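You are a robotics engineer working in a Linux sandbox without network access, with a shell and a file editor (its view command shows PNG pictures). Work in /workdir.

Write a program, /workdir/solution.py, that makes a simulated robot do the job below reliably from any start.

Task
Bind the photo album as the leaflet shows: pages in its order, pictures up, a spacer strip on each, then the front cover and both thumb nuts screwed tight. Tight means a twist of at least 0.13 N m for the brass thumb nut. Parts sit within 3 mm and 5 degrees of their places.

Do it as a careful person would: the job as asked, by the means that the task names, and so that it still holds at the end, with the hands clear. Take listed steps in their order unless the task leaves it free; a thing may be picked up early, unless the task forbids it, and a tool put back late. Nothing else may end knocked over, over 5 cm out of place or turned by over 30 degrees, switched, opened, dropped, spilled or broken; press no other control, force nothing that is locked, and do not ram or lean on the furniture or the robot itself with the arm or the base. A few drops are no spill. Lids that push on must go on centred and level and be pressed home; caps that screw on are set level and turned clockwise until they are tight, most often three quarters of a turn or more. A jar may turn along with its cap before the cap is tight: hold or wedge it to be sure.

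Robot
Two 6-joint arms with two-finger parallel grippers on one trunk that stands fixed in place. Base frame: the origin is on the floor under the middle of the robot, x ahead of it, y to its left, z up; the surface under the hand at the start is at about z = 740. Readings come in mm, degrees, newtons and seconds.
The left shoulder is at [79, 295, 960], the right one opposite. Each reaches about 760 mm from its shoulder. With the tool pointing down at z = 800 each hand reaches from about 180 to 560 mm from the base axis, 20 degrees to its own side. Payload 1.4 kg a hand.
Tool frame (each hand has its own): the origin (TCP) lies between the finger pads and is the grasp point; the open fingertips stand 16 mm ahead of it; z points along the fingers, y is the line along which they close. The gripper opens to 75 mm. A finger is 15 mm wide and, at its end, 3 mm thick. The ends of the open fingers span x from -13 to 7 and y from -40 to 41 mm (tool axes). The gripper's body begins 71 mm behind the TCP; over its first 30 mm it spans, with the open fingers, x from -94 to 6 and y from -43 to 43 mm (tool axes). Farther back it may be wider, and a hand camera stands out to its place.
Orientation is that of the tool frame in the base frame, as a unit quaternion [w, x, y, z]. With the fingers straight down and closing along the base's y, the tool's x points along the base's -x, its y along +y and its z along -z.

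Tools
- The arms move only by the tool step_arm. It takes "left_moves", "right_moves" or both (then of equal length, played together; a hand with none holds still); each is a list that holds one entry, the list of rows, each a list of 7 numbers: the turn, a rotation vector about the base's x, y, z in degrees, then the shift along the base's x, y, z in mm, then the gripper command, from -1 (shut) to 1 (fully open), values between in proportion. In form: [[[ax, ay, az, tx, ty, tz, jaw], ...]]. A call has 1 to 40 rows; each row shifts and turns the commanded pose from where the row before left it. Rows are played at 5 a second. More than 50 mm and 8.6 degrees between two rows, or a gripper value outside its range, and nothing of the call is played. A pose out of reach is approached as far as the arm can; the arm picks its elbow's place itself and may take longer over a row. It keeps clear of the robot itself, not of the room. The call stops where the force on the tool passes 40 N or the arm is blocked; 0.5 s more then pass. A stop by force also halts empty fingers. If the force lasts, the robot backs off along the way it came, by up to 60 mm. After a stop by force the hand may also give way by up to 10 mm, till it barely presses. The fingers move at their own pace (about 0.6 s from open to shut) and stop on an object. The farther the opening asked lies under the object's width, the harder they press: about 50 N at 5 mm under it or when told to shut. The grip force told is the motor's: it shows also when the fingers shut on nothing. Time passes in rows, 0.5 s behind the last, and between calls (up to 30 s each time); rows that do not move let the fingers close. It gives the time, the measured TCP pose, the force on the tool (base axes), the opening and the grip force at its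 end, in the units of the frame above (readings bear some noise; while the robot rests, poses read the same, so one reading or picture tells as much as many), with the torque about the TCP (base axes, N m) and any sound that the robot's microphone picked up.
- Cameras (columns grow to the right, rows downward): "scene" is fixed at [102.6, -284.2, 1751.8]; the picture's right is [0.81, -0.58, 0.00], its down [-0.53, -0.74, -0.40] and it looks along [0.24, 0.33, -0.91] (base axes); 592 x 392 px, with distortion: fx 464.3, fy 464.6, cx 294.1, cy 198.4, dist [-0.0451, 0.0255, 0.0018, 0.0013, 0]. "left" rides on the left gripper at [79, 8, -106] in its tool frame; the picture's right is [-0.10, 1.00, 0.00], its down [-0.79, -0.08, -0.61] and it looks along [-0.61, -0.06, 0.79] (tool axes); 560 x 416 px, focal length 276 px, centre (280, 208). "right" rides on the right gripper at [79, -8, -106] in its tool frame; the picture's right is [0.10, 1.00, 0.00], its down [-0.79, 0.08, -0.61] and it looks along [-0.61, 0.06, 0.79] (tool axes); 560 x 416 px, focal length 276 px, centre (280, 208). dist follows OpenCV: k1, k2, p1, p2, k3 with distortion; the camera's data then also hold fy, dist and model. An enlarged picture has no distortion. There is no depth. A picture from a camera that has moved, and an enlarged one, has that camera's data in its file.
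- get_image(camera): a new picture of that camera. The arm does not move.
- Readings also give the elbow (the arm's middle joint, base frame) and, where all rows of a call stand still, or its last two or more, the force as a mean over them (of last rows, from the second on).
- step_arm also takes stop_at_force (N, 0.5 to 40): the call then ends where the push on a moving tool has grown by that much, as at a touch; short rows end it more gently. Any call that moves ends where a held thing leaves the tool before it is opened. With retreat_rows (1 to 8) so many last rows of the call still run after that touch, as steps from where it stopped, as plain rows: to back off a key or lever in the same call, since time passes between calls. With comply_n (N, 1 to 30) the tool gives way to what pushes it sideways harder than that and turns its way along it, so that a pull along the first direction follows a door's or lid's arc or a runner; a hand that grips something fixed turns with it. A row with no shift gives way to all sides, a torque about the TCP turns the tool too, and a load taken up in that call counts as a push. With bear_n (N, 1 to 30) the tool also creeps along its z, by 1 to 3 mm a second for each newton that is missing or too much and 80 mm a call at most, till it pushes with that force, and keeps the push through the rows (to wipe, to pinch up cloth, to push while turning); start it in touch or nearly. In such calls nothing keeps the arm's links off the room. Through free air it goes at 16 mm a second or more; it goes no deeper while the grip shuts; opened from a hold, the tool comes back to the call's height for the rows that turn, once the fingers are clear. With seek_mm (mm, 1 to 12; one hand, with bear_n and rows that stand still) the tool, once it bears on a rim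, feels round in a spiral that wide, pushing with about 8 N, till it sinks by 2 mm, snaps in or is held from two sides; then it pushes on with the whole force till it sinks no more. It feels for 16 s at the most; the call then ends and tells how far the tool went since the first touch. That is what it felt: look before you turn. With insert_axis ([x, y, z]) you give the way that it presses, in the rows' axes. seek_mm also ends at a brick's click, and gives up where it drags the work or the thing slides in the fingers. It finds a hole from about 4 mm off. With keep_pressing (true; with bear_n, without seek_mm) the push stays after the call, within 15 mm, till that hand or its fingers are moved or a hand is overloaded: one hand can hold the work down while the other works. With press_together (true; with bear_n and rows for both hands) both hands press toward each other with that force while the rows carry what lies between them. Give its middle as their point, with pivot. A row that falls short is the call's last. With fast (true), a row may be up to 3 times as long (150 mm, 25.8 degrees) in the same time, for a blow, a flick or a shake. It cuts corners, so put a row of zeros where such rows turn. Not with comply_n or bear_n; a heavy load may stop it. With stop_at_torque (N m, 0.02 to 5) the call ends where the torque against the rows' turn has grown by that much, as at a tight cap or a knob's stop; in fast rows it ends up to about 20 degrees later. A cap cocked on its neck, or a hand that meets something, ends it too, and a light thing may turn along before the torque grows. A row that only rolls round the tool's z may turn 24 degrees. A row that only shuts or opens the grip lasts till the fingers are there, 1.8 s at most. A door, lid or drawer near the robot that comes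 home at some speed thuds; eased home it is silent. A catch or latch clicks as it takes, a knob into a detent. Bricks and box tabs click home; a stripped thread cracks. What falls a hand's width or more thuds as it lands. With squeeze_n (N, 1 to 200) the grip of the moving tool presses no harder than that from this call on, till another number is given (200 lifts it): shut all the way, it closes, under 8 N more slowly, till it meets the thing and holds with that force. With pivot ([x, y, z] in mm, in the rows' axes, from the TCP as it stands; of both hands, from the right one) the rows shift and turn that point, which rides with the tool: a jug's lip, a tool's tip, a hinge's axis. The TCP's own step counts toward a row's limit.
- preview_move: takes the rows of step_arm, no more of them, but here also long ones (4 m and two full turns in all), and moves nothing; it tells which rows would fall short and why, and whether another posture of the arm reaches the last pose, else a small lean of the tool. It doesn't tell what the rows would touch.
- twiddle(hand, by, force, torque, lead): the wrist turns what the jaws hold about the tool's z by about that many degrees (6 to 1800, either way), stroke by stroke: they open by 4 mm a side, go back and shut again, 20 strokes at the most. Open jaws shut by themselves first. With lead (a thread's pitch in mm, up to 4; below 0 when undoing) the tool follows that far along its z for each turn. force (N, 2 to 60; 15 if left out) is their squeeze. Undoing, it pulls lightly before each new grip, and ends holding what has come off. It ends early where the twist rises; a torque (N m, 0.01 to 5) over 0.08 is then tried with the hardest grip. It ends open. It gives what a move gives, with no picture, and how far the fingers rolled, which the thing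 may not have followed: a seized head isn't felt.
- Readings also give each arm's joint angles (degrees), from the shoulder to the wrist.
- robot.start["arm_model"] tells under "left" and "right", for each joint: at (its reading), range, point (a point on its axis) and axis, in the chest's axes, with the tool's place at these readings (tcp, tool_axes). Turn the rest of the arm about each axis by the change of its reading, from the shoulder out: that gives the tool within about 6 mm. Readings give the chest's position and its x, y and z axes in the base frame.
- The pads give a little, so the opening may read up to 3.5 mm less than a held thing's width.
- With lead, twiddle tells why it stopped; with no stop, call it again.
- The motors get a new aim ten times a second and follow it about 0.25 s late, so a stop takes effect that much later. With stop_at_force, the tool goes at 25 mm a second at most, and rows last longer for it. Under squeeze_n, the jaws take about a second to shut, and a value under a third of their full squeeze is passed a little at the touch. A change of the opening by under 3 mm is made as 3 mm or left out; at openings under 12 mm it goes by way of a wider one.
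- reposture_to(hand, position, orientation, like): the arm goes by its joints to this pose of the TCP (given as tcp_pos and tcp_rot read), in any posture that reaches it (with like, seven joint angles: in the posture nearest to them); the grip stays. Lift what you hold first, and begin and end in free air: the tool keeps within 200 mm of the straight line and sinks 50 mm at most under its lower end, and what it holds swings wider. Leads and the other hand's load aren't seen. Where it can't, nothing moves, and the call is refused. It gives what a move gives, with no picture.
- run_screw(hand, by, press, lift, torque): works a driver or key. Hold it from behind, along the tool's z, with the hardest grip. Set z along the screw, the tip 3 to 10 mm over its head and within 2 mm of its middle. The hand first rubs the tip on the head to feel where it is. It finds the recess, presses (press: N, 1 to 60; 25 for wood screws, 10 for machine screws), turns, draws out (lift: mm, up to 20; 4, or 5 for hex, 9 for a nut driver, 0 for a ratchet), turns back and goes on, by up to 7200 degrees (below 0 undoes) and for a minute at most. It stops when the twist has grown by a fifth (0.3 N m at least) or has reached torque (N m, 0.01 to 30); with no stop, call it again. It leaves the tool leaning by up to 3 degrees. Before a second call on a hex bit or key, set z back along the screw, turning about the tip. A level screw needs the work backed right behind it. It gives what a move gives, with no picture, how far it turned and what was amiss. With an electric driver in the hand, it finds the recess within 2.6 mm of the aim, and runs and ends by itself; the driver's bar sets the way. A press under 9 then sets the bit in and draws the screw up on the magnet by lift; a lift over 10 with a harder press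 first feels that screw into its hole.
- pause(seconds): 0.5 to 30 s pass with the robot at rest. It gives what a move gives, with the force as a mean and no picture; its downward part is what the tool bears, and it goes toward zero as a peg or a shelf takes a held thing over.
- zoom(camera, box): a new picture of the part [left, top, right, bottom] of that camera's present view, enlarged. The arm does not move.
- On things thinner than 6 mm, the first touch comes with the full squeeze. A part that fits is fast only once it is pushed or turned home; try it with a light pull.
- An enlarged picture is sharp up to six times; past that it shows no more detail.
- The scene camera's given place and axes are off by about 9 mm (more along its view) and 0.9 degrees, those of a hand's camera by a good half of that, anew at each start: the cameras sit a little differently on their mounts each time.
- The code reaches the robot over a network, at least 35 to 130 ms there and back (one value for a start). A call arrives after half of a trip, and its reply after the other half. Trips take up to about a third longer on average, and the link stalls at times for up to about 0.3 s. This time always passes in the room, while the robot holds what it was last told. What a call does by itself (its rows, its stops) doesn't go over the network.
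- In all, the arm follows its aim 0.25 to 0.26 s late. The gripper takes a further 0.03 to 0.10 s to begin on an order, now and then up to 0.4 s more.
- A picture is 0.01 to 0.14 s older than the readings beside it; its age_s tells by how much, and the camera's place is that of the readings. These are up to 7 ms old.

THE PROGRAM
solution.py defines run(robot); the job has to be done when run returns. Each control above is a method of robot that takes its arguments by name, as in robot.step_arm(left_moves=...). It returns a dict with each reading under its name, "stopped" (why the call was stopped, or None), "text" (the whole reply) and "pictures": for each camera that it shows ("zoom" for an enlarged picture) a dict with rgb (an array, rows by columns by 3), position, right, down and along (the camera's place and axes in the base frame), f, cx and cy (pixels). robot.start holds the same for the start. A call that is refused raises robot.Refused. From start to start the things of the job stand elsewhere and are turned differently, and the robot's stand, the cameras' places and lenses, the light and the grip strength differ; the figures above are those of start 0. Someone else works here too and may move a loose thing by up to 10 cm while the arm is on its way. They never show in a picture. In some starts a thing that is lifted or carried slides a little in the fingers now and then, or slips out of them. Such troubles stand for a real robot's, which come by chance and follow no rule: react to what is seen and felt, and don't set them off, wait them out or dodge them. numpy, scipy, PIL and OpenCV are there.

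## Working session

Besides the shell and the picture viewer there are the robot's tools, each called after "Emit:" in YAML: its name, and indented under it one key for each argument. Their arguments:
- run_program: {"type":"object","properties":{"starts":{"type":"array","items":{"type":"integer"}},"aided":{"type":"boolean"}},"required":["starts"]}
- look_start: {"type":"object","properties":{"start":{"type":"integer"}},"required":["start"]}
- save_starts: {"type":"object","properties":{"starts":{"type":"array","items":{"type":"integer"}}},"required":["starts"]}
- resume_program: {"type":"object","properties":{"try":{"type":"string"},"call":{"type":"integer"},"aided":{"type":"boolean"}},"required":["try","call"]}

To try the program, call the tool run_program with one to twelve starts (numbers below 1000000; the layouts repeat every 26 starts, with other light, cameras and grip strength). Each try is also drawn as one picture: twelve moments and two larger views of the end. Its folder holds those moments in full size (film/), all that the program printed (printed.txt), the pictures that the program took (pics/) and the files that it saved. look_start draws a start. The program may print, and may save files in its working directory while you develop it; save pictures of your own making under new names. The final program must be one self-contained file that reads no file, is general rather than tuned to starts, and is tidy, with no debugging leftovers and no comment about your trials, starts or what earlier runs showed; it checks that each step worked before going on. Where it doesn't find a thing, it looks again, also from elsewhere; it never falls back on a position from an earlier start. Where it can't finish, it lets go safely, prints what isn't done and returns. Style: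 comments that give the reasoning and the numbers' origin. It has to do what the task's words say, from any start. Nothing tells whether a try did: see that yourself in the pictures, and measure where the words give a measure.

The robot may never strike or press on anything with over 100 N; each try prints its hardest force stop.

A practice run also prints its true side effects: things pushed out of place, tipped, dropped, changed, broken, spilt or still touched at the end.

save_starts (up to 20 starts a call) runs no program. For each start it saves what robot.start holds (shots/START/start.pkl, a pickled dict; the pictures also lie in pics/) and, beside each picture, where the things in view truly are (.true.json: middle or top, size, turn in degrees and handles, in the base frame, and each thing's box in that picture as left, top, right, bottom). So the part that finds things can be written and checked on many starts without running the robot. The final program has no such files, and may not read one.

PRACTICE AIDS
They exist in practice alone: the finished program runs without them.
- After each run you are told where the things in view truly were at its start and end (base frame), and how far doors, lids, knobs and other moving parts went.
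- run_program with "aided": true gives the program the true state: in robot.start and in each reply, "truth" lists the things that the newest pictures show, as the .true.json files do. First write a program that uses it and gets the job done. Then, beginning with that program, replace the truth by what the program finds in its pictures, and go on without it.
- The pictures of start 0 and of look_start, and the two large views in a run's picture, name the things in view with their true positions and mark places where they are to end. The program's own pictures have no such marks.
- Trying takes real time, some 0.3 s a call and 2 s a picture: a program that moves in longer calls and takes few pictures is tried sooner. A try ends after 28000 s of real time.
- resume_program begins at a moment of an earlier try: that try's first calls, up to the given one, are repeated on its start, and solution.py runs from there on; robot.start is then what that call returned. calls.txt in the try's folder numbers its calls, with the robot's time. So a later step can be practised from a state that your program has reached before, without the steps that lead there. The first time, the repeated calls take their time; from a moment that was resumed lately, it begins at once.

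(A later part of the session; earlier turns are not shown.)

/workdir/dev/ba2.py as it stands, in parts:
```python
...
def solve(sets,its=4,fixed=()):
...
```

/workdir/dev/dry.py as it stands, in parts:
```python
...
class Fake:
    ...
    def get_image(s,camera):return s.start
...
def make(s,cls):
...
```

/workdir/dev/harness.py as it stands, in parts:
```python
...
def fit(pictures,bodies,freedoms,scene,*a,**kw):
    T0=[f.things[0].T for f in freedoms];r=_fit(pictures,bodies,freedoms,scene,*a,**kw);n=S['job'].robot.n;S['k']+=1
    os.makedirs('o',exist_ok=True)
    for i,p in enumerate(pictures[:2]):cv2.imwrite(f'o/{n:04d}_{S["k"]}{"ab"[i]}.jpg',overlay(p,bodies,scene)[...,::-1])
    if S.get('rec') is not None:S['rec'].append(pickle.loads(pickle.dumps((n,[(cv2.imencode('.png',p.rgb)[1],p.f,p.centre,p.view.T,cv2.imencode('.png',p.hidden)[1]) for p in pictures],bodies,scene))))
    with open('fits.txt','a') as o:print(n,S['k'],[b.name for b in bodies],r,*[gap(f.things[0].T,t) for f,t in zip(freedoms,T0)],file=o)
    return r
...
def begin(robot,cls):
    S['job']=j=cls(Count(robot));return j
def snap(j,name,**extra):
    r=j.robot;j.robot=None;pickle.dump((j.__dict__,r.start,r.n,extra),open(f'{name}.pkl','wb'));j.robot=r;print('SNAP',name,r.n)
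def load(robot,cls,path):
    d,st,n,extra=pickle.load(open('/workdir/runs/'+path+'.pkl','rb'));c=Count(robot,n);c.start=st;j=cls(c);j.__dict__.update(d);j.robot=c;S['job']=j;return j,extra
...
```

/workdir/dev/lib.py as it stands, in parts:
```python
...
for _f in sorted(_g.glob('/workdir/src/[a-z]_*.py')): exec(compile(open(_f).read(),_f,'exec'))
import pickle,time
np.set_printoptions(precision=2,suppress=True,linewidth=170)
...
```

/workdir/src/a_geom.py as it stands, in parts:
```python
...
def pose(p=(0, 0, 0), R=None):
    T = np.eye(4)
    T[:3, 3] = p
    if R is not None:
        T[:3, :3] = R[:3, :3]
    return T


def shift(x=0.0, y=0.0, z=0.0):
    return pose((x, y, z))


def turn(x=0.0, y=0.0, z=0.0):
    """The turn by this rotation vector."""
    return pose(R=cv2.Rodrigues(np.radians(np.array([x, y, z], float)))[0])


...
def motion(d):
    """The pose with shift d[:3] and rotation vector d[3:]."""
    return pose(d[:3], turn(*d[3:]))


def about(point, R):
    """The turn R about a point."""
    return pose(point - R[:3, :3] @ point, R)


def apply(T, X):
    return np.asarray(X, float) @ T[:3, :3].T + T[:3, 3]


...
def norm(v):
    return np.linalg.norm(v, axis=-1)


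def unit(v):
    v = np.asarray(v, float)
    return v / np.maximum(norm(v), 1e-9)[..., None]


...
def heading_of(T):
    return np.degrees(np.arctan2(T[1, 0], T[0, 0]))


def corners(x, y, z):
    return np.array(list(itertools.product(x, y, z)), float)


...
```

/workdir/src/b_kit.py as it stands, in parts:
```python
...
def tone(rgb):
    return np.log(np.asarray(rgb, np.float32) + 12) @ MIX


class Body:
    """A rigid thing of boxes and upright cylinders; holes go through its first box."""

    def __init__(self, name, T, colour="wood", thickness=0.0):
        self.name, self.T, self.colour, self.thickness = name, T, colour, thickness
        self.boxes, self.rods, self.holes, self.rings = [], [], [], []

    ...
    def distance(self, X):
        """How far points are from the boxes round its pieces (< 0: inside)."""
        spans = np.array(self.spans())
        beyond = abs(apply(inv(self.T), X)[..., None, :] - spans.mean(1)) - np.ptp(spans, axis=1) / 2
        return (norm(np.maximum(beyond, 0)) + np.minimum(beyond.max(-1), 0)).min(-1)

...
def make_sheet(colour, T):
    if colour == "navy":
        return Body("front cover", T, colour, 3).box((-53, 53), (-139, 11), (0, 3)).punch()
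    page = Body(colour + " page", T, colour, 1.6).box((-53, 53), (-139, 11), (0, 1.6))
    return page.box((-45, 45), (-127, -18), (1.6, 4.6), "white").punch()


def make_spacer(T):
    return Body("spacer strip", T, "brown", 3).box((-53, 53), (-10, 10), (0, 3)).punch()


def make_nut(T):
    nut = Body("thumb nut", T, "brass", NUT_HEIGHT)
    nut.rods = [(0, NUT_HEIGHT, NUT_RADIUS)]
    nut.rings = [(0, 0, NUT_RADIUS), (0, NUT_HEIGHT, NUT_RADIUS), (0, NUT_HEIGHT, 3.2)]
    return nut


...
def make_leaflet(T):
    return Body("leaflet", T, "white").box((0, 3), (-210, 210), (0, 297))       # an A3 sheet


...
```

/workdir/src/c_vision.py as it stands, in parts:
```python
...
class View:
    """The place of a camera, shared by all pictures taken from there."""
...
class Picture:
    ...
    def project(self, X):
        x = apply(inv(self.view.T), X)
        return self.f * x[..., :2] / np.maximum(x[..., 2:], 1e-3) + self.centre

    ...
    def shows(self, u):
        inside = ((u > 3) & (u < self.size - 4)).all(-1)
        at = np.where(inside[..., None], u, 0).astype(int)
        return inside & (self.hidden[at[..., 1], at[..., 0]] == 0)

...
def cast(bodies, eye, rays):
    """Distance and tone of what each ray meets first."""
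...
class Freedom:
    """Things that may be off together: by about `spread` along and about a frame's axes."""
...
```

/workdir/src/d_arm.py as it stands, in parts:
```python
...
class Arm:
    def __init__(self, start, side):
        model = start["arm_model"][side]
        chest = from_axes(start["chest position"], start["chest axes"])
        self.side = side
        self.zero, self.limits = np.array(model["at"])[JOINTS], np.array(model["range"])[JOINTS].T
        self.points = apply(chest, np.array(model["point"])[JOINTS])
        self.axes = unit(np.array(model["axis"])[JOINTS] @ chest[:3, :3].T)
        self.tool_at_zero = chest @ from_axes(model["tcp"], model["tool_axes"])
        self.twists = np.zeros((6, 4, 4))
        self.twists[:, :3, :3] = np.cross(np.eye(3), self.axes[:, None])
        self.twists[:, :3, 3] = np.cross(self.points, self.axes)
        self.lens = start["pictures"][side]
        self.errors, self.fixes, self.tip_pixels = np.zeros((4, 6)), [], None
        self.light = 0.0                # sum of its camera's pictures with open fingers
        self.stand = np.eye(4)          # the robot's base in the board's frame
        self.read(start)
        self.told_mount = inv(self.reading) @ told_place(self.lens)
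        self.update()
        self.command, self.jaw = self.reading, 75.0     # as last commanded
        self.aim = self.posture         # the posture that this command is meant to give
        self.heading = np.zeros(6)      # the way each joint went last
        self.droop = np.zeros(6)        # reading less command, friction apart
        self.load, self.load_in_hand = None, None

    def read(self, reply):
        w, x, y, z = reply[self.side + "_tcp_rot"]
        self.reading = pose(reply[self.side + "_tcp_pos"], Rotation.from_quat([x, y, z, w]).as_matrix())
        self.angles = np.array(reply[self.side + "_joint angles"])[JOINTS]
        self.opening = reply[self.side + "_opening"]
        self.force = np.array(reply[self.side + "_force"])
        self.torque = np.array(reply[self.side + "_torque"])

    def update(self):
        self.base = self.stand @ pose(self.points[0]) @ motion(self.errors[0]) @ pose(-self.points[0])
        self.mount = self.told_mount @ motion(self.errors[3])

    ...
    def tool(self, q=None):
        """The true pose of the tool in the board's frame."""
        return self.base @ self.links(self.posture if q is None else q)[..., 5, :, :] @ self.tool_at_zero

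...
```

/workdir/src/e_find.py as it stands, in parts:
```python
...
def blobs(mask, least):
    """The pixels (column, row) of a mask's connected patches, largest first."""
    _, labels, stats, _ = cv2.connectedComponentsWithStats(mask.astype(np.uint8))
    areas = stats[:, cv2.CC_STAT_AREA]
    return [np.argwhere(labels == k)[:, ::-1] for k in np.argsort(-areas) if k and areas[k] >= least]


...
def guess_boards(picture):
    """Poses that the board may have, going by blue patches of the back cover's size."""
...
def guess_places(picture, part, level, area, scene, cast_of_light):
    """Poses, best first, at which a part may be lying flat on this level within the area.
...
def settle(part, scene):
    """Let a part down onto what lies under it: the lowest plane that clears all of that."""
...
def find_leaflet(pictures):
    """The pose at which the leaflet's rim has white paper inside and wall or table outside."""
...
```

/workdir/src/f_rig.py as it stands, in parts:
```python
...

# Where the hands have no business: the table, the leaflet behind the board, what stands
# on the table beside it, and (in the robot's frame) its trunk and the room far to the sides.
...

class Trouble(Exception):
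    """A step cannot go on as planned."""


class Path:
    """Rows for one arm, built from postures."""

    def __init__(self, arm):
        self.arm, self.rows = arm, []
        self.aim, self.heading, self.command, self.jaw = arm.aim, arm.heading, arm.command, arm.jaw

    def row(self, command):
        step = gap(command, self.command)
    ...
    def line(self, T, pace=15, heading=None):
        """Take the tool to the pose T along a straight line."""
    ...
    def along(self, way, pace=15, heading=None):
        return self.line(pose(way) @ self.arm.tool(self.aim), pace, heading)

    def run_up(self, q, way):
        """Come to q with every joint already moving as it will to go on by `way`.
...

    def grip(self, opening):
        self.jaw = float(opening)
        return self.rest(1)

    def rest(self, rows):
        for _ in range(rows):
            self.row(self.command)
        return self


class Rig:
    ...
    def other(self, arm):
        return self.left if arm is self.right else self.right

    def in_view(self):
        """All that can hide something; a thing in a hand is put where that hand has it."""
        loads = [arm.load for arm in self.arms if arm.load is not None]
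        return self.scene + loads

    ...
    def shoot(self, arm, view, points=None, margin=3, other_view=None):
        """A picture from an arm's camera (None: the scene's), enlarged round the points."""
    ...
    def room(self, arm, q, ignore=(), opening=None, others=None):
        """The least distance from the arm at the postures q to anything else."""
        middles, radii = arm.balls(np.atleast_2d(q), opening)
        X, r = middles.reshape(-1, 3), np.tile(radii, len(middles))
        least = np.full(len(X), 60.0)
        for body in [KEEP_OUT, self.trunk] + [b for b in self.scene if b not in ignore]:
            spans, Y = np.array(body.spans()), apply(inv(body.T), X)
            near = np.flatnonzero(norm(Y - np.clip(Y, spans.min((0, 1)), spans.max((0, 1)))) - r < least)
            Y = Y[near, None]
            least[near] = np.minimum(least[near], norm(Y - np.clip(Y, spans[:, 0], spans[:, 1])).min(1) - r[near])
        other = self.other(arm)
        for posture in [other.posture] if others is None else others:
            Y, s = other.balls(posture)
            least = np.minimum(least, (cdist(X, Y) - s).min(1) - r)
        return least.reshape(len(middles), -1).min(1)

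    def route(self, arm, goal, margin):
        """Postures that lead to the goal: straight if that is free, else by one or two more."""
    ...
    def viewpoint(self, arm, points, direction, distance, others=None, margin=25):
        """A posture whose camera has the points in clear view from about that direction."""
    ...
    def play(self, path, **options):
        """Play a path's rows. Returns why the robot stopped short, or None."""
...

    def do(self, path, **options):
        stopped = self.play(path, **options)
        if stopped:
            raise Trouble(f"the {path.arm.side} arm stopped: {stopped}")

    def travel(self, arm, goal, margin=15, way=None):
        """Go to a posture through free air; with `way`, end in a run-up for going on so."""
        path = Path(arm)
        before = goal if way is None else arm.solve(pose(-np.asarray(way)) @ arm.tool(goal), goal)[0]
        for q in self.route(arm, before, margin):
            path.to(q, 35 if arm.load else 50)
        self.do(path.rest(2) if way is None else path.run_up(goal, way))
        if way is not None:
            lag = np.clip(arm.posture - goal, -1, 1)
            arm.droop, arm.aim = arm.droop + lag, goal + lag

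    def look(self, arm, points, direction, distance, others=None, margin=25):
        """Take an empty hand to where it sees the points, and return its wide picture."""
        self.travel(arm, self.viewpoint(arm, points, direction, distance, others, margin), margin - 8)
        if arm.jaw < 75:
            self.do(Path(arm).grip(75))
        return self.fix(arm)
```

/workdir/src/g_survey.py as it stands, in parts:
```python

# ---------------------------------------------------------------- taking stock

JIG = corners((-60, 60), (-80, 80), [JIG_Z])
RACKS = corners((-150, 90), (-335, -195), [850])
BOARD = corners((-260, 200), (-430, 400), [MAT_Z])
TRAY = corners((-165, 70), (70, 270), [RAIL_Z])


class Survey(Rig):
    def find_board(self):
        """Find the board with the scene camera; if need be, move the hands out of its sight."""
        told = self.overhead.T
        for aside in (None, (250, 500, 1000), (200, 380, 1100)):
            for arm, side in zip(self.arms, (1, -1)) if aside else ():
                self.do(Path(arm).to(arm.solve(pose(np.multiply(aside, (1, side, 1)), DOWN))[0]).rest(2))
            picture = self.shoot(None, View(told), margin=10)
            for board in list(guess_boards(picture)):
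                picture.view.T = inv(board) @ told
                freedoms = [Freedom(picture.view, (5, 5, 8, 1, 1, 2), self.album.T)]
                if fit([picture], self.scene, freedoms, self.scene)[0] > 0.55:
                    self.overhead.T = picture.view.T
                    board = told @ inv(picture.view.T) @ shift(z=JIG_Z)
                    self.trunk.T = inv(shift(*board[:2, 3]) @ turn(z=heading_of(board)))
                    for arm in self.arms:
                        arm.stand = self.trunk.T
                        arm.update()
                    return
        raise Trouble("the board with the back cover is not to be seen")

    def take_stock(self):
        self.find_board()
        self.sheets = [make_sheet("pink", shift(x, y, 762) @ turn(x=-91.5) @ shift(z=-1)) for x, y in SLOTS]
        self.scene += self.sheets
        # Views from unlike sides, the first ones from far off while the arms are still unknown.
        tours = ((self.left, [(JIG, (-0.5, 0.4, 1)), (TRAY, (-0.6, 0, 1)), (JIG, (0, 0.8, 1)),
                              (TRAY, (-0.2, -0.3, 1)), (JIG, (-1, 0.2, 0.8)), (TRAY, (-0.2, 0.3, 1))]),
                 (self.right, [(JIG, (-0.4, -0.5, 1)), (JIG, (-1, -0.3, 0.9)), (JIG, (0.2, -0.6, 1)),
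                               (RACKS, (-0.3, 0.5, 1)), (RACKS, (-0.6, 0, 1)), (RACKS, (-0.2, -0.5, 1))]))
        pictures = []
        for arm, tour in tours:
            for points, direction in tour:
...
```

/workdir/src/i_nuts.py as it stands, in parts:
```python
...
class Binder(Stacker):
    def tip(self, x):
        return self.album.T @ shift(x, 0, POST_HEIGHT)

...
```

```bash
cd /workdir; cat > dev/ed.py <<'EOF'
def sub(f,a,b):
    import glob
    f=glob.glob(f'/workdir/src/{f}_*.py')[0] if len(f)==1 else f
    s=open(f).read();assert s.count(a)==1,(f,s.count(a),a);open(f,'w').write(s.replace(a,b))
def cut(f,a,b,new):
    """replace from a up to (not including) b; b None = end"""
    import glob
    f=glob.glob(f'/workdir/src/{f}_*.py')[0]
    s=open(f).read();i=s.index(a);j=len(s) if b is None else s.index(b,i+1);open(f,'w').write(s[:i]+new+s[j:])
EOF
cd dev; python - <<'EOF'
from ed import *
sub('d','''        self.load, self.load_in_hand = None, None
''','''        self.load = None                # the part in its fingers
        self.load_in_hand = None        # that part's pose from the tool, as the model has the tool
        self.load_in_lens = None        # and from the hand's camera
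''')
cut('f','# Where the hands have no business','class Trouble','''# Where the hands have no business: the table, the leaflet's place behind the board, and
# what stands on the table beside the board.
KEEP_OUT = (Body("surroundings", np.eye(4)).box((-900, 900), (-900, 900), (0, TABLE_Z))
            .box((190, 900), (-900, 900), (0, 900)).box((250, 900), (-900, 900), (0, 1500))
            .box((-900, 900), (-900, -450), (0, 840)).box((-900, 900), (360, 900), (0, 800)))


''')
sub('f','''class Path:''','''class Lost(Trouble):
    """A part is not where it was, on the table or in the hand."""


class Path:''')
cut('f','        for body in [KEEP_OUT, self.trunk]','        other = self.other(arm)\n        for posture','''        for body in [KEEP_OUT, self.trunk] + [b for b in self.scene if b not in ignore]:
            spans, Y = np.array(body.spans()), apply(inv(body.T), X)
            near = norm(Y - np.clip(Y, spans.min((0, 1)), spans.max((0, 1)))) - r < least
            least[near] = np.minimum(least[near], body.distance(X[near]) - r[near])
''')
cut('f','    def do(self',None,'''    def do(self, path, **options):
        arm, stopped = path.arm, self.play(path, **options)
        if arm.load is not None and arm.opening < 0.4 * arm.load.width:
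            raise Lost(f"the {arm.load.name} has left the fingers")
        if stopped:
            raise Trouble(f"the {arm.side} arm stopped: {stopped}")

    def reach(self, arm, T, seed=None):
        q, spare = arm.solve(T, seed)
        if np.min(spare) < 0:
            raise Trouble(f"a place is out of the {arm.side} arm's reach")
        return q

    def rest_posture(self, arm, place=(260, 450, 1040)):
        """High up on the arm's own side, fingers down."""
        side = 1 if arm is self.left else -1
        return arm.solve(arm.stand @ pose(np.multiply(place, (1, side, 1)), DOWN))[0]

    def park(self, arm):
        path = Path(arm)
        for q in self.route(arm, self.rest_posture(arm), 15):
            path.to(q, 50)
        self.do(path.rest(2))

    def with_room(self, arm, plan):
        """Make a plan for an arm; where there is none, have the other arm step aside first."""
        try:
            return plan()
        except Trouble:
            self.park(self.other(arm))
            return plan()

    def travel(self, arm, goal, margin=15, way=None):
        """Go to a posture through free air; with `way`, end in a run-up for going on so."""
        before = goal if way is None else arm.solve(pose(-np.asarray(way)) @ arm.tool(goal), goal)[0]
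        if self.room(arm, goal)[0] < min(margin, self.room(arm, goal, others=[])[0]):
            self.park(self.other(arm))
        path = Path(arm)
        for q in self.with_room(arm, lambda: self.route(arm, before, margin)):
            path.to(q, 35 if arm.load else 50)
        self.do(path.rest(2) if way is None else path.run_up(goal, way))
        if way is not None:
            lag = np.clip(arm.posture - goal, -1, 1)
            arm.droop, arm.aim = arm.droop + lag, goal + lag

    def look(self, arm, points, direction, distance, others=None, margin=25):
        """Take an empty hand to where it sees the points, and return its wide picture."""
        goal = self.with_room(arm, lambda: self.viewpoint(arm, points, direction, distance, others, margin))
        self.travel(arm, goal, margin - 8)
        if arm.jaw < 75:
            self.do(Path(arm).grip(75))
        return self.fix(arm)
''')
sub('b','''    def __init__(self, name, T, colour="wood", thickness=0.0):
        self.name, self.T, self.colour, self.thickness = name, T, colour, thickness
''','''    def __init__(self, name, T, colour="wood", thickness=0.0, width=None):
        self.name, self.T, self.colour, self.thickness = name, T, colour, thickness
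        self.width = width or thickness         # between the fingers
''')
sub('b','"brown", 3)','"brown", 3, 20)')
sub('b','"brass", NUT_HEIGHT)','"brass", NUT_HEIGHT, 2 * NUT_RADIUS)')
open('../src/g_survey.py','w').write('''

# ---------------------------------------------------------------- taking stock

JIG = corners((-60, 60), (-80, 80), [JIG_Z])
RACKS = corners((-150, 90), (-335, -195), [850])
TRAY = corners((-165, 70), (70, 270), [RAIL_Z])             # strips and nuts
BOARD = corners((-260, 200), (-430, 400), [MAT_Z])          # with the table round it
BEHIND = corners((200, 350), (-300, 300), (750, 1010))      # where the leaflet stands

# Views from unlike sides teach the arms' models and show all the parts.
TOURS = dict(left=((JIG, (-0.5, 0.4, 1)), (TRAY, (-0.6, 0, 1)), (JIG, (0, 0.8, 1)),
                   (TRAY, (-0.2, -0.3, 1)), (JIG, (-1, 0.2, 0.8)), (TRAY, (-0.2, 0.3, 1))),
             right=((JIG, (-0.4, -0.5, 1)), (JIG, (-1, -0.3, 0.9)), (JIG, (0.2, -0.6, 1)),
                    (RACKS, (-0.3, 0.5, 1)), (RACKS, (-0.6, 0, 1)), (RACKS, (-0.2, -0.5, 1))))
IN_RACK = (2, 0.3, 0.3, 2, 0.5, 0.2)        # how a sheet may stand off in its slot


def around(part, margin):
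    """The corners of a box round a part."""
    low, high = part.spans()[0]
    return apply(part.T, corners(*zip(low - margin, high + margin)))


class Survey(Rig):
    def __init__(self, robot):
        super().__init__(robot)
        self.sheets, self.spacers, self.nuts = {}, [], []

    def find_board(self):
        """Find the board with the scene camera; if need be, move the hands out of its sight."""
        told = self.overhead.T
        for aside in (None, (250, 500, 1000), (200, 380, 1100)):
            for arm in self.arms if aside else ():
                self.do(Path(arm).to(self.rest_posture(arm, aside)).rest(2))
            picture = self.shoot(None, View(told), margin=10)
            for board in list(guess_boards(picture)):
                picture.view.T = inv(board) @ told
                freedoms = [Freedom(picture.view, (5, 5, 8, 1, 1, 2), self.album.T)]
                if fit([picture], self.scene, freedoms, self.scene)[0] > 0.55:
                    self.overhead.T = picture.view.T
                    board = told @ inv(picture.view.T) @ shift(z=JIG_Z)
                    self.trunk.T = inv(shift(*board[:2, 3]) @ turn(z=heading_of(board)))
                    for arm in self.arms:
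                        arm.stand = self.trunk.T
                        arm.update()
                    return
        raise Trouble("the board with the back cover is not to be seen")

    def take_stock(self):
        self.find_board()
        unnamed = [make_sheet("pink", shift(x, y, 762) @ turn(x=-91.5) @ shift(z=-1)) for x, y in SLOTS]
        self.scene += unnamed
        pictures = []
        for arm in self.arms:
            for points, direction in TOURS[arm.side]:
                # An arm keeps a wide berth till its model has been taught.
                pictures.append(self.look(arm, points, direction, 300, margin=35 if len(arm.fixes) > 2 else 55))
                if points is TRAY:
                    self.spacers += self.spot(arm, pictures[-1], make_spacer, [RAIL_Z], 5 - len(self.spacers))
                    self.nuts += self.spot(arm, pictures[-1], make_nut, [MAT_Z], 2 - len(self.nuts))
        self.name_sheets(unnamed, pictures)

    def spot(self, arm, wide, make, levels, count):
        """Add to the scene up to `count` parts of a kind that a hand sees lying at such heights."""
        mat = self.tone_at([wide], corners(range(-175, 120, 12), range(-370, 285, 12), [MAT_Z]))
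        light = 0 if mat is None else mat - tone(COLOURS["mat"])
        found = []
        for level in levels if count > 0 else ():
            for T in guess_places(wide, make(np.eye(4)), level, BOARD, self.in_view(), light):
                part = make(T)
                settle(part, self.scene)
                if abs(part.T[2, 3] - level) > 7:       # nothing there to lie on: a shaded wall
                    continue
                if fit([wide], [part], [Freedom(part, (2, 2, 0.3, 0.3, 0.3, 2))], self.in_view())[0] < 0.35:
                    continue
                close = self.shoot(arm, wide.view, around(part, 10))
                share = fit([close], [part], [Freedom(part, (1, 1, 0.3, 0.3, 0.3, 1))], self.in_view())[0]
                note("spot", part.name, part.T[:3, 3], round(heading_of(part.T)), round(share, 2))
                if share > 0.6:
                    found.append(part)
                    self.scene.append(part)
                    if len(found) == count:
                        return found
        return found

    def tone_at(self, pictures, points):
        """The typical tone that the pictures have at these points where nothing hides them."""
        found = []
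        for picture in pictures:
            eye, u = picture.view.T[:3, 3], picture.project(points)
            depth = cast(self.in_view(), eye, unit(points - eye))[0]
            columns, rows = u[picture.shows(u) & (depth > norm(points - eye) - 0.5)].round().astype(int).T
            found.append(tone(picture.rgb[rows, columns]))
        found = np.vstack(found)
        return np.median(found, 0) if len(found) > 5 else None

    def name_sheets(self, unnamed, pictures):
        """Tell the sheets in the racks apart by the colour of their backs."""
        back = corners(range(-40, 41, 10), range(-130, -60, 10), [0])
        for sheet, direction in itertools.product(unnamed, ((-0.4, -0.6, 1), (0, -0.4, 1), None)):
            if self.tone_at(pictures, apply(sheet.T, back)) is None:
                if direction is None:
                    raise Trouble("the back of a sheet in the racks is not to be seen")
                pictures.append(self.look(self.right, apply(sheet.T, back), direction, 250))
        seen = np.array([self.tone_at(pictures, apply(sheet.T, back)) for sheet in unnamed])
        names = PAGE_COLOURS + ("navy",)
        unlike = cdist(seen[:, 1:], tone([COLOURS[name] for name in names])[:, 1:], "sqeuclidean")
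        self.sheets = {names[k]: make_sheet(names[k], unnamed[slot].T)
                       for slot, k in zip(*linear_sum_assignment(unlike))}
        self.scene = [body for body in self.scene if body not in unnamed] + list(self.sheets.values())
        for sheet in self.sheets.values():
            fit(pictures[:-4:-1], [sheet], [Freedom(sheet, IN_RACK)], self.scene)

    def read_leaflet(self):
        """The pages' colours in the leaflet's order."""
        pictures, target = [self.shoot(None, self.overhead, BEHIND)], BEHIND
        for arm, side in ((None, 0), (self.left, 0.15), (self.right, -0.15), (self.left, 0.4)):
            if arm:
                pictures += [self.look(arm, target, (-1, side, 0.5), 450), self.shoot(None, self.overhead, BEHIND)]
            leaflet = make_leaflet(find_leaflet(pictures))
            target = apply(leaflet.T, corners([0], (-200, 200), (120, 290)))
            for picture in pictures:
                order = self.order_in(picture, leaflet)
                if order:
                    self.scene.append(leaflet)
                    return order
        raise Trouble("the leaflet cannot be read")

    def order_in(self, picture, leaflet):
        """Read the hue of the punched margin in each drawing of a page; None if one is unclear.

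        The steps stand five in a row, in cells of 80.4 by 86.2 mm; every second adds a page.
        """
        margin = (0, 185.5, 227) + np.linspace(-1, 1, 9)[:, None] * (0, -4.5, 9)      # in cell 1
        paper = corners([0], range(-190, -20, 10), [282])                             # beside the title
        patches = [margin - (0, 80.4 * (cell % 5), 86.2 * (cell // 5)) for cell in range(1, 10, 2)]
        tones = [self.tone_at([picture], apply(leaflet.T, X)) for X in patches + [paper]]
        if any(t is None for t in tones):
            return None
        hues = (np.array(tones[:-1]) - tones[-1])[:, 1:]
        unlike = cdist(unit(hues), unit(tone([COLOURS[name] for name in PAGE_COLOURS])[:, 1:]))
        steps, colours = linear_sum_assignment(unlike ** 2)
        if norm(hues).min() < 0.35 or unlike[steps, colours].max() > 0.45:
            return None
        return [PAGE_COLOURS[k] for k in colours]
''')
EOF
sed -i 's/^import pickle,time$/import pickle,time\nnote=print/' lib.py
```

```text
(no output)
```

```bash
cd /workdir; cat > src/h_take.py <<'EOF'


# ---------------------------------------------------------------- picking up

DESCENT = (0, 0, -12)
SLOPE = 30          # degrees at which a sheet is hooked on; any flatter and the hand meets the racks
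NUT_HEADING = -30   # of the hand that sets a nut on: the other one then sees between its fingers
LEANS = range(14, 45, 6)    # a hand reaches farther the more its fingers point away from the robot

# How parts stand from the back cover when their holes meet the tips of the posts.
SHEET_ON_TIPS = shift(z=POST_HEIGHT) @ turn(x=-SLOPE)
STRIP_ON_TIPS = shift(z=POST_HEIGHT)


def nut_on_tip(x):
    return shift(x, 0, POST_HEIGHT) @ turn(z=NUT_HEADING)


# Poses of the tool from the parts. The fingertips stand 16 mm ahead of the tool's origin.

def sheet_grip(lean):
    """By the faces, 17 mm in from the free end."""
    return shift(-20, -122, 2) @ turn(x=90) @ turn(y=-lean) @ DOWN


def strip_grip(lean, ahead=9):
    """Across the middle, the strip this far ahead of the tool's origin."""
    return shift(z=1.5) @ turn(y=-lean) @ DOWN @ shift(3, 0, -ahead)


def nut_grip(lean, heading=0):
    """By the upper 8 mm, so that the fingertips stay off the cover when the nut is home."""
    return shift(z=NUT_HEIGHT / 2) @ turn(z=heading) @ turn(y=-lean) @ DOWN @ shift(1.5, 0, -14 - lean / 25)


class Picker(Survey):
    def choose(self, arm, grips, places, ignore):
        """The first grip with which the arm has reach and room at all the places, or the best."""
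        q, spare = arm.solve(np.array([place @ grip for grip in grips for place in places]))
        room = self.room(arm, q, ignore, 35, [])
        worst = np.minimum(np.where(spare < 0, -99, spare), room + 4).reshape(len(grips), -1).min(1)
        if worst.max() < 0:
            raise Trouble(f"the {arm.side} hand has no reach or no room for a grip")
        return grips[np.minimum(worst, 4).argmax()]

    def hover(self, arm, T):
        """Go to a tool pose. Returns a picture from there, and how the arm's model errs there."""
        self.travel(arm, self.reach(arm, T), way=DESCENT)
        if arm.jaw < 75:
            self.do(Path(arm).grip(75))
        wide = self.fix(arm)
        return wide, arm.tool() @ arm.mount @ inv(wide.view.T)

    def lift(self, arm, part, error, squeeze, way):
        """Shut the fingers on a part and raise it, if their opening shows that it is there."""
        self.do(Path(arm).grip(0).rest(4), squeeze_n=squeeze)
        note("opening", part.name, arm.opening)
        if not 0.5 * part.width < arm.opening < part.width + 5:
            self.do(Path(arm).grip(min(75, arm.opening + 20)).rest(2).along(way))
            raise Lost(f"the {part.name} is not between the fingers")
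        self.scene.remove(part)
        arm.load, arm.load_in_hand, arm.taken_at = part, inv(arm.tool()) @ error @ part.T, arm.tool()
        arm.load_in_lens = inv(arm.mount) @ arm.load_in_hand
        self.do(Path(arm).along(way))

    def take_sheet(self, sheet):
        arm = self.right
        places = [shift(z=z) @ T for T in (sheet.T, self.album.T @ SHEET_ON_TIPS) for z in (0, 45)]
        grip = self.choose(arm, [sheet_grip(lean) for lean in range(22, 45, 4)], places, [sheet])
        wide, error = self.hover(arm, shift(z=52) @ sheet.T @ grip)
        fit([wide], [sheet], [Freedom(sheet, IN_RACK)], self.in_view())
        self.do(Path(arm).grip(35).line(error @ sheet.T @ grip, 10))
        self.lift(arm, sheet, error, 30, -45 * sheet.T[:3, 1])

    def confirm(self, arm, view, part):
        """Look closely at a part under the hand: it may have been moved since it was last seen."""
        close = self.shoot(arm, view, around(part, 12))
        if fit([close], [part], [Freedom(part, (2, 2, 0.3, 0.3, 0.3, 2 * (not part.rods)))], self.in_view())[0] < 0.55:
            raise Lost(f"the {part.name} is no longer where it was")

    def take_spacer(self, spacer):
        arm = self.left
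        if not -115 < heading_of(spacer.T) < 65:        # the wrist's range; both ends are alike
            spacer.T = spacer.T @ turn(z=180)
        # On the rails the fingers can reach past the strip; elsewhere they just touch the ground.
        tips = apply(spacer.T, corners((-8, 8), (-20, -12, 12, 20), [-5]))
        raised = all(body.distance(tips).min() > 0 for body in self.scene + [KEEP_OUT])
        places = [shift(z=z) @ T for T in (spacer.T, self.album.T @ shift(z=35)) for z in (3, 40)]
        grips = [strip_grip(lean, 9 if raised else 14) for lean in range(10, 46, 5)]
        grip = self.choose(arm, grips, places, [spacer, self.album])
        wide, error = self.hover(arm, shift(z=40) @ spacer.T @ grip)
        self.confirm(arm, wide.view, spacer)
        self.do(Path(arm).grip(42).line(error @ spacer.T @ grip, 8))
        self.lift(arm, spacer, error, 15, (0, 0, 40))

    def take_nut(self, nut, x):
        arm = self.left
        for heading in (-30, 0, -60, 30, -90, 60, None):
            if heading is None:
                raise Trouble("there is no way to grip the thumb nut")
            nut.T = nut.T @ turn(z=heading - heading_of(nut.T))
            places = [shift(z=z) @ T for T in (nut.T, self.album.T @ nut_on_tip(x)) for z in (0, 35)]
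            try:
                grip = self.choose(arm, [nut_grip(lean) for lean in LEANS], places, [nut, self.album])
                break
            except Trouble:
                continue
        wide, error = self.hover(arm, shift(z=45) @ nut.T @ grip)
        self.confirm(arm, wide.view, nut)
        self.do(Path(arm).grip(42).line(error @ shift(z=3) @ nut.T @ grip, 5).rest(1))
        # The pads are narrow and the nut is round, so the last millimetres are steered by sight.
        for _ in range(4):
            view = View(inv(error) @ arm.tool() @ arm.mount)
            close = self.shoot(arm, view, around(nut, 8))
            if fit([close], [nut], [Freedom(view, (2, 2, 2, 0, 0, 0))], self.in_view())[0] < 0.5:
                self.do(Path(arm).along((0, 0, 40)))
                raise Lost("the thumb nut is no longer where it was")
            miss = gap(view.T @ inv(arm.mount), nut.T @ grip)[:3]
            error = arm.tool() @ arm.mount @ inv(view.T)
            note("  grip miss", miss)
            if norm(miss) < 1.5:
                break
            self.do(Path(arm).along(-miss, CREEP).rest(1))
        self.lift(arm, nut, error, 20, (0, 0, 45))

    def search_for(self, make, near, levels):
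        """Look for one more strip or nut, first round a place, then all over the board."""
        near = corners((-70, 70), (-70, 70), [MAT_Z]) + (*near[:2], 0)
        for points, direction in ((near, (-0.2, 0.2, 1)), (TRAY, (-0.5, 0, 1)), (near, (0.2, -0.3, 1)),
                                  (TRAY, (0.1, 0.4, 1)), (JIG, (-0.3, 0, 1)), (JIG, (0.3, 0.3, 1))):
            for part in self.spot(self.left, self.look(self.left, points, direction, 320), make, levels, 1):
                return part
        raise Trouble(f"no further {make(np.eye(4)).name} is to be found")
EOF
rm src/h_job.py src/i_nuts.py
cat > src/i_stack.py <<'EOF'


# ---------------------------------------------------------------- stacking
# The holes leave under a millimetre of play, so while one hand threads a part onto the
# posts, the other one holds its camera to them.

SPINE = np.vstack([corners((-66, 66), (30, 88), (780, 832)),        # the space round the posts
                   corners((-45, -33, 33, 45), (58, 70), [828])])
SLIDE = np.array([3, 0.7, 3, 1, 3, 1])      # how a part may shift between the pads, in tool axes
STEADY = (0.1, 0.1, 0.1, 0.02, 0.02, 0.02)  # a camera that is meant to stand still


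class Stacker(Picker):
    def __init__(self, robot):
        super().__init__(robot)
        self.stack = []

    def seat(self):
        """Where the next part belongs."""
        return self.album.T @ shift(z=sum(part.thickness for part in self.stack))

    def landmarks(self, play):
        """What a picture of the posts is fitted to, and how that may have shifted."""
        loose = [Freedom(top, (play, play, 0.2, 0.1, 0.1, play)) for top in self.stack[-1:]]
        return ([self.board, self.album] + self.stack[-1:],
                [Freedom([self.album] + self.stack, (play, play, 0, 0, 0, play / 2))] + loose)

    def watch(self, eye, direction, work=None):
        """Take a hand's camera to the posts, clear of the other arm's postures at work."""
        wide = self.look(eye, SPINE, direction, 200, work)
        bodies, freedoms = self.landmarks(0.5)
        shares = fit([self.shoot(eye, wide.view, SPINE), wide], bodies,
                     freedoms + [Freedom(wide.view, (1, 1, 1, 0.3, 0.3, 0.3))], self.in_view())
        note("watch", shares, self.album.T[:3, 3], round(heading_of(self.album.T), 2))
        return wide.view

    def see_load(self, arm, view, doubt=1.0):
        """Find the part in a hand from the watching camera, and return how well it was seen."""
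        part, eye = arm.load, self.other(arm)
        for doubt in (doubt, 2 * doubt + 1, 6):
            part.T = arm.tool() @ arm.load_in_hand
            own = View(part.T @ inv(arm.load_in_lens))
            holes = apply(part.T, corners((-45, 45), (-12, 12), (0, 3)) * (0.5 if part.rods else 1))
            side = self.shoot(eye, view, around(part, 22) if part.rods else np.vstack([SPINE, holes]), other_view=own)
            bodies, freedoms = self.landmarks(0.2)
            freedoms.append(Freedom(view, STEADY))
            if arm is self.left:        # its own camera sees a strip or nut, but a sheet edge on
                close = self.shoot(arm, own, around(part, 30 if part.rods else 15))
                held = fit([close], [part], [Freedom(part, doubt * SLIDE / 2, arm.tool())], self.in_view())[0]
                freedoms = [Freedom([part, own], np.sqrt(doubt) * np.array([2, 2, 2, 0.4, 0.4, 0.4])),
                            Freedom(part, (0.3, 0.3, 0.3, 0.5, 0.5, 0.5))] + freedoms
                shares = fit([side, close], [part] + bodies, freedoms, self.in_view())
                shares[0] = min(shares[0], held)
            else:
                freedoms = [Freedom(part, doubt * SLIDE / 2 + (1, 1, 1, 0, 0, 0), arm.tool())] + freedoms
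                shares = fit([side], [part] + bodies, freedoms, self.in_view())
            note("     seen", shares, doubt, end="")
            if shares[0] > 0.6:
                arm.load_in_hand, arm.load_in_lens = inv(arm.tool()) @ part.T, inv(own.T) @ part.T
                return
        raise Trouble(f"the {part.name} is not to be seen in the hand")

    def thread(self, arm, on_tips, direction, depth):
        """Steer the held part's holes over the tips of the posts and push it on by `depth`."""
        part, eye = arm.load, self.other(arm)
        up = np.array([0, 0.7 * on_tips[1, 2] / on_tips[2, 2], 1])     # between upright and square to it
        holes = np.array([[*hole, 0] for hole in part.holes] or [[0, 0, 0]])

        def above(height):
            return pose(height * up) @ self.album.T @ on_tips

        def offsets():
            return apply(part.T, holes) - apply(above(0), holes)

        def through():
            return offsets()[:, 2].max() < -2 and norm(offsets()[:, :2]).max() < 1.8

        work = [self.reach(arm, above(height) @ inv(arm.load_in_hand)) for height in (0, -10, 22)]
        view = self.watch(eye, direction, work)
        self.travel(arm, work[-1], way=-12 * up)
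        self.see_load(arm, view, 2)
        held = inv(arm.tool(arm.aim)) @ part.T
        for attempt in range(30):
            self.do(Path(arm).run_up(self.reach(arm, above(5) @ inv(held), arm.aim), -12 * up))
            self.see_load(arm, view)
            # Part of a small miss is chance, so only part of it is corrected.
            miss = gap(inv(above(5)) @ part.T, np.eye(4))
            held = held @ motion(miss * (1 if attempt == 0 or norm(miss[:3]) > 3 else 0.6))
            note(" miss", gap(part.T, above(5)))
            if norm(offsets() - offsets()[:, 2:] * up).max() > 0.8 + 0.03 * attempt or norm(miss[3:5]) > 2:
                continue
            self.do(Path(arm).along(-(offsets()[:, 2].mean() + depth) * up, CREEP, arm.heading).rest(1))
            for nudge in range(4):
                self.see_load(arm, view)
                note(" down", offsets().ravel(), arm.force)
                if through():
                    return view
                if nudge == 3 or norm(offsets()[:, :2]).max() > 3:
                    break
                # It rests on a tip: draw it toward the middle, and shake the joints' friction loose.
                toward = -offsets().mean(0) * (1, 1, 0) - 0.7 * up
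                self.do(Path(arm).along(toward, CREEP, arm.heading).shake())
            self.do(Path(arm).along((depth + 9) * up, 3))
        raise Trouble(f"the {part.name} does not go onto the posts")

    def let_go(self, arm, place):
        part, arm.load = arm.load, None
        part.T = place
        self.scene.append(part)

    def lay_sheet(self, sheet):
        arm = self.right
        view = self.thread(arm, SHEET_ON_TIPS, (0, 0.6, 1), 4)
        self.let_go(arm, self.seat())
        # The lower finger eases the free end down while the holes slide down the posts.
        path = Path(arm)
        for opening in range(12, 76, 9):
            path.grip(opening).rest(1)
        tool = arm.tool(arm.aim)
        wrist = apply(tool, (-44, 0, -167))
        self.do(path.line(about(wrist, turn(x=-18)) @ tool, 6).rest(2).along((0, 0, 30)))
        self.bed(sheet, self.left, view)

    def lay_spacer(self, spacer):
        arm = self.left
        view = self.thread(arm, STRIP_ON_TIPS, (0, -0.9, 1), 4)
        # The fingertips end 6 mm under the strip and must stay above the photo.
        drop = spacer.T[2, 3] - self.seat()[2, 3] - 10
        self.do(Path(arm).along((0, 0, -max(drop, 0)), 4, arm.heading))
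        self.let_go(arm, self.seat())
        self.do(Path(arm).grip(36).rest(2).along((0, 0, 45)).grip(75))
        self.bed(spacer, self.right, view)

    def height_over_seat(self, part, eye, view):
        """How far the higher hole of a part on the posts is above its place; None if not on them."""
        picture = self.shoot(eye, view, SPINE)
        holes, best = corners((-POST_X, POST_X), [0], [0]), (0, None)
        for hang in (0, 6, 15, 28):
            part.T = self.seat() @ shift(z=hang) @ turn(x=0.4 * hang * (part.colour != "brown"))
            spread = (0.6, 0.6, 4, 2, 3, 0.6) if hang else (0.6, 0.6, 0.7, 0.4, 0.4, 0.6)
            share = fit([picture], [part], [Freedom(part, spread)], self.in_view())[0]
            note(part.name, "seated", hang, gap(part.T, self.seat()), round(share, 2))
            if share > best[0] + 0.05:
                best = share, part.T
            if best[0] > 0.75:
                break
        part.T = best[1] if best[0] > 0.5 else self.seat()
        return apply(inv(self.seat()) @ part.T, holes)[:, 2].max() if best[0] > 0.5 else None

    def bed(self, part, eye, view):
        """See that a part has slid down the posts, and push it home where it hangs on them."""
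        for _ in range(4):
            height = self.height_over_seat(part, eye, view)
            if height is not None and height < 2.5:
                self.stack.append(part)
                return
            if height is not None:
                self.press_home(part)
            eye = self.left
            view = self.watch(eye, (0, 0.9, 1))
        raise Trouble(f"the {part.name} does not lie in its place on the posts")

    def press_home(self, part):
        """Push with the shut fingers between the posts: aimed 4 mm too deep, they press by 3 N."""
        arm, seat = self.left, self.seat() @ shift(x=-6, z=part.thickness - 5.5)
        grip = self.choose(arm, [strip_grip(lean, 17) for lean in LEANS], [seat, shift(z=50) @ seat], self.scene)
        over = self.album.T @ shift(x=-6, z=POST_HEIGHT + 12) @ grip
        _, error = self.hover(arm, over)
        self.do(Path(arm).grip(0).rest(4).line(error @ seat @ grip, 3).shake().line(error @ over).grip(75))
EOF
cat > src/j_nuts.py <<'EOF'


# ---------------------------------------------------------------- the thumb nuts
# The hand cannot stand upright over the farther post, so it swings round a nut on a cone,
# stroke by stroke.

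PITCH = 1.0         # mm a turn: the posts are M6
LEAD_IN = 4.4       # mm that a nut drops over its post before the thread takes it
TWIST = 0.2         # N m to be felt: the 0.13 asked for and a margin for the readings' error


class Screwing:
    """The left hand's strokes round one post."""

    def __init__(self, rig, x):
        self.rig, self.arm = rig, rig.left
        self.tip = rig.album.T @ shift(x, 0, POST_HEIGHT)
        self.home = (inv(self.tip) @ rig.seat())[2, 3]      # the nut's height when it is down
        self.height = -LEAD_IN
        # Take the least lean that allows long strokes. Clockwise, the heading falls.
        headings, self.span = np.arange(80, -141, -5), ()
        for lean in LEANS:
            q, spare = self.arm.solve(np.array([self.tip @ shift(z=z) @ nut_grip(lean, heading)
                                                for z in (self.home, 8) for heading in headings]))
            roomy = rig.room(self.arm, q, rig.stack + rig.nuts_on + [rig.album], 40, []) > 10
            for run in blobs(((spare > 5) & roomy).reshape(2, -1).all(0)[None], 8)[:1]:
                if min(len(run), 30) > len(self.span) + 2:
                    self.lean, self.span = lean, headings[run[:, 0]]
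        if not len(self.span):
            raise Trouble("there is no room to turn a thumb nut")
        spare = max(0, len(self.span) - 37) // 2
        self.first, self.last = self.span[spare], self.span[-1 - spare]
        self.heading = (self.first + self.last) / 2

    def tool(self, heading, above=0.0):
        return self.tip @ shift(z=self.height + above) @ nut_grip(self.lean, heading)

    def swing(self, path, heading, above):
        for between in np.linspace(self.heading, heading, int(abs(heading - self.heading) / 7) + 2)[1:]:
            path.to(self.arm.solve(self.tool(between, above), path.aim)[0], 50)
        self.heading = heading
        return path

    def regrip(self, squeeze):
        path = self.swing(Path(self.arm).grip(34).rest(2), self.first, 1.5)
        self.rig.do(path.along((0, 0, -1)).rest(1).grip(0).rest(4), squeeze_n=squeeze)
        if abs(self.arm.opening - 2 * NUT_RADIUS) > 4:
            raise Lost("the thumb nut is not on its post")

    def twist(self, heading):
        """Turn the nut on to this heading, bearing down a little, and return the twist felt."""
        self.height = max(self.home, self.height - PITCH * (self.heading - heading) / 360)
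        self.rig.do(self.swing(Path(self.arm), heading, -1.5))
        lever = (self.arm.tool()[:3, 3] - self.tip[:3, 3]) / 1000
        return (self.arm.torque + np.cross(lever, self.arm.force))[2]

    def run_down(self):
        """Turn till the nut meets the cover. Returns the twist that the joints' friction feigns."""
        stops, free = np.linspace(self.first, self.last, 4)[1:], []
        turns = (self.height - self.home) / PITCH + 2
        for _ in range(int(turns * 360 / (self.first - self.last)) + 1):
            self.regrip(28)         # the pads slip at about 0.19 N m with this squeeze
            felt = np.array([self.twist(heading) for heading in stops])
            note("stroke", round(self.height, 1), felt, self.arm.force, self.arm.opening)
            if len(free) > 3 and (felt - np.median(free, 0))[1:].mean() > 0.09:
                break
            free.append(felt)
        return max(0, np.median(free))

    def tighten(self, friction):
        """Go on in small steps with the full squeeze; returns the twist that it ends with."""
        felt = [0, 0]
        for _ in range(3):
            self.regrip(200)
            for heading in np.arange(self.first - 6, self.last, -6):
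                felt.append(self.twist(heading) - friction)
                if min(felt[-2:]) > TWIST:
                    note("tight", np.array(felt), friction)
                    return min(felt[-2:])
        note("not tight", np.array(felt), friction)
        return np.median(felt[-10:])

    def leave(self):
        path = self.swing(Path(self.arm).grip(36).rest(2), (self.first + self.last) / 2, 3)
        self.rig.do(path.along((0, 0, 35)).grip(75))


class Binder(Stacker):
    def __init__(self, robot):
        super().__init__(robot)
        self.nuts_on = []
        self.to_do = ["finding the parts and reading the leaflet", "all of the binding"]

    def set_nut(self, nut, x):
        arm = self.left
        self.thread(arm, nut_on_tip(x), (0.3, -1, 0.7), LEAD_IN + 1)
        self.do(Path(arm).along((0, 0, -2), CREEP, arm.heading).shake())
        self.let_go(arm, self.album.T @ shift(x, 0, POST_HEIGHT - LEAD_IN))
        self.nuts_on.append(nut)
        self.do(Path(arm).grip(36).rest(2).along((0, 0, 30)))

    def gap_under(self, nut, x):
        """How far a nut on its post is above the cover, seen from the side; None if it is not there."""
        view = self.watch(self.left, (0, 1, 0.7))
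        close = self.shoot(self.left, view, around(nut, 15))
        nut.T = self.seat() @ shift(x, 0, 2)
        share = fit([close], [nut], [Freedom(nut, (0.4, 0.4, 4, 0.5, 0.5, 0))], self.in_view())[0]
        note("nut gap", (inv(self.seat()) @ nut.T)[:3, 3], share)
        return (inv(self.seat()) @ nut.T)[2, 3] if share > 0.5 else None

    def screw_tight(self, nut, x):
        for _ in range(3):
            self.park(self.right)
            hand = Screwing(self, x)
            hand.height = max(hand.home, (inv(hand.tip) @ nut.T)[2, 3])
            self.hover(self.left, hand.tool(hand.heading, 30))
            self.do(Path(self.left).grip(40).line(hand.tool(hand.heading, 2), 6))
            try:
                twist = hand.tighten(hand.run_down())
            finally:
                hand.leave()
            space = self.gap_under(nut, x)
            if space is None:
                raise Lost("the thumb nut is not on its post")
            if space < 2 and twist > 0.15:
                print(f"A thumb nut is down on the cover and took a twist of {twist:.2f} N m.")
                return
        raise Trouble("a thumb nut does not come tight")

    def fit_loose(self, stock, make, *steps):
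        """Do the steps with a strip or nut; one that has been moved or has slipped is found anew."""
        levels = [RAIL_Z, MAT_Z, self.seat()[2, 3] + 2]
        part = stock.pop(0) if stock else self.search_for(make, TRAY.mean(0), levels)
        for _ in range(6):
            try:
                for step in steps:
                    step(part)
                return
            except Lost as why:
                print(f"Looking again, as {why}.")
                self.left.load = None
                self.scene = [body for body in self.scene if body is not part]
                self.nuts_on = [nut for nut in self.nuts_on if nut is not part]
                part = self.search_for(make, part.T[:3, 3], levels)
        raise Trouble(f"the {part.name} gets lost again and again")

    def fit_sheet(self, sheet):
        self.take_sheet(sheet)
        self.lay_sheet(sheet)

    def fit_spacer(self):
        self.fit_loose(self.spacers, make_spacer, self.take_spacer, self.lay_spacer)

    def fit_nut(self, x):
        self.fit_loose(self.nuts, make_nut, *(partial(step, x=x) for step in (self.take_nut, self.set_nut, self.screw_tight)))

    def plan(self):
        """The steps of the leaflet, as pairs of a name and a deed."""
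        self.take_stock()
        steps = []
        for colour in self.read_leaflet():
            steps += [(f"the {colour} page", partial(self.fit_sheet, self.sheets[colour])),
                      ("its spacer strip", self.fit_spacer)]
        return steps + [("the front cover", partial(self.fit_sheet, self.sheets["navy"])),
                        ("the farther thumb nut", partial(self.fit_nut, POST_X)),
                        ("the nearer thumb nut", partial(self.fit_nut, -POST_X))]

    def bind(self):
        self.to_do, deeds = map(list, zip(*self.plan()))
        for deed in deeds:
            deed()
            self.to_do.pop(0)

    def stand_clear(self, arm):
        """Put back what a hand still holds, and take it out of the way."""
        if arm.load is not None and arm.opening > 0.4 * arm.load.width:
            self.travel(arm, self.reach(arm, shift(z=45) @ arm.taken_at), way=DESCENT)
            self.play(Path(arm).line(arm.taken_at, 4), stop_at_force=10)
            self.let_go(arm, arm.load.T)
            self.do(Path(arm).grip(min(75, arm.opening + 25)).rest(2).along((0, 0, 50)))
        arm.load = None
        self.park(arm)


def run(robot):
    binder = Binder(robot)
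    try:
        binder.bind()
        print("The album is bound.")
    except (Trouble, robot.Refused) as why:
        print(f"Stopped, as {why}. Not done: {', '.join(binder.to_do)}.")
    for arm in binder.arms:
        try:
            binder.stand_clear(arm)
        except (Trouble, robot.Refused) as why:
            print(f"The {arm.side} hand is not clear, as {why}.")
EOF
cd dev; python - <<'EOF'
from ed import *
sub('d','''        self.load_in_lens = None        # and from the hand's camera
''','''        self.load_in_lens = None        # and from the hand's camera
        self.taken_at = None            # the tool's pose when it gripped that part
''')
sub('f','''    def grip(self, opening):''','''    def shake(self):
        """Rock each joint within its friction, so that a small force can lead the hand."""
        for side in (-1, 1) * 3:
            self.to(self.aim, 50, side * abs(self.heading) * self.heading).rest(1)
        return self

    def grip(self, opening):''')
sub('f','''        for side in (-1, 1) * 3:
            self.to(self.aim, 50, side * abs(self.heading) * self.heading).rest(1)''','''        for _ in range(6):
            self.to(self.aim, 50, -self.heading).rest(1)''')
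EOF
cat >> harness.py <<'EOF'

def tstate(j):
    A=None;out=[]
    T=j.robot.get_image(camera='scene').get('truth',[])
    return ' '.join(f"{t['name'].replace('album ','')[:6]}{[int(c) for c in t['centre']]}/{t['tilt']}" for t in T if any(w in t['name'] for w in('page','spacer','cover','nut')))
def full(robot,frm=None,upto=99):
    """whole job with snapshots after each step; frm='RUN/k' resumes"""
    if frm:
        j,x=load(robot,Binder,frm);k0=x['k'];order=x['order']
        j.take_stock=lambda:None;j.read_leaflet=lambda:order
        steps=j.plan();del j.take_stock,j.read_leaflet
    else:
        j=begin(robot,Binder);steps=j.plan();k0=0;order=[n.split()[1] for n,_ in steps[:10:2]];print(order);snap(j,'0',k=0,order=order)
    for k in range(k0,min(upto,len(steps))):
        print('==',k,steps[k][0],j.robot.n);steps[k][1]();snap(j,str(k+1),k=k+1,order=order)
    if upto>13:
        for a in j.arms:j.stand_clear(a)
        print('DONE')
    return j
EOF
sed -i "s/    if S.get('rec') is not None:S/    if S.get('keep'):S/" harness.py
cat > ../solution.py <<'EOF'
import sys; sys.path.insert(0,'/workdir/dev')
from harness import *
@guarded
def run(robot):
    full(robot)
EOF
python -c "import harness"; df -h /workdir | tail -1; du -sh ../runs
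```

```text
/dev/vda        252G  2.6G   79G   4% /
1.1G	../runs
```

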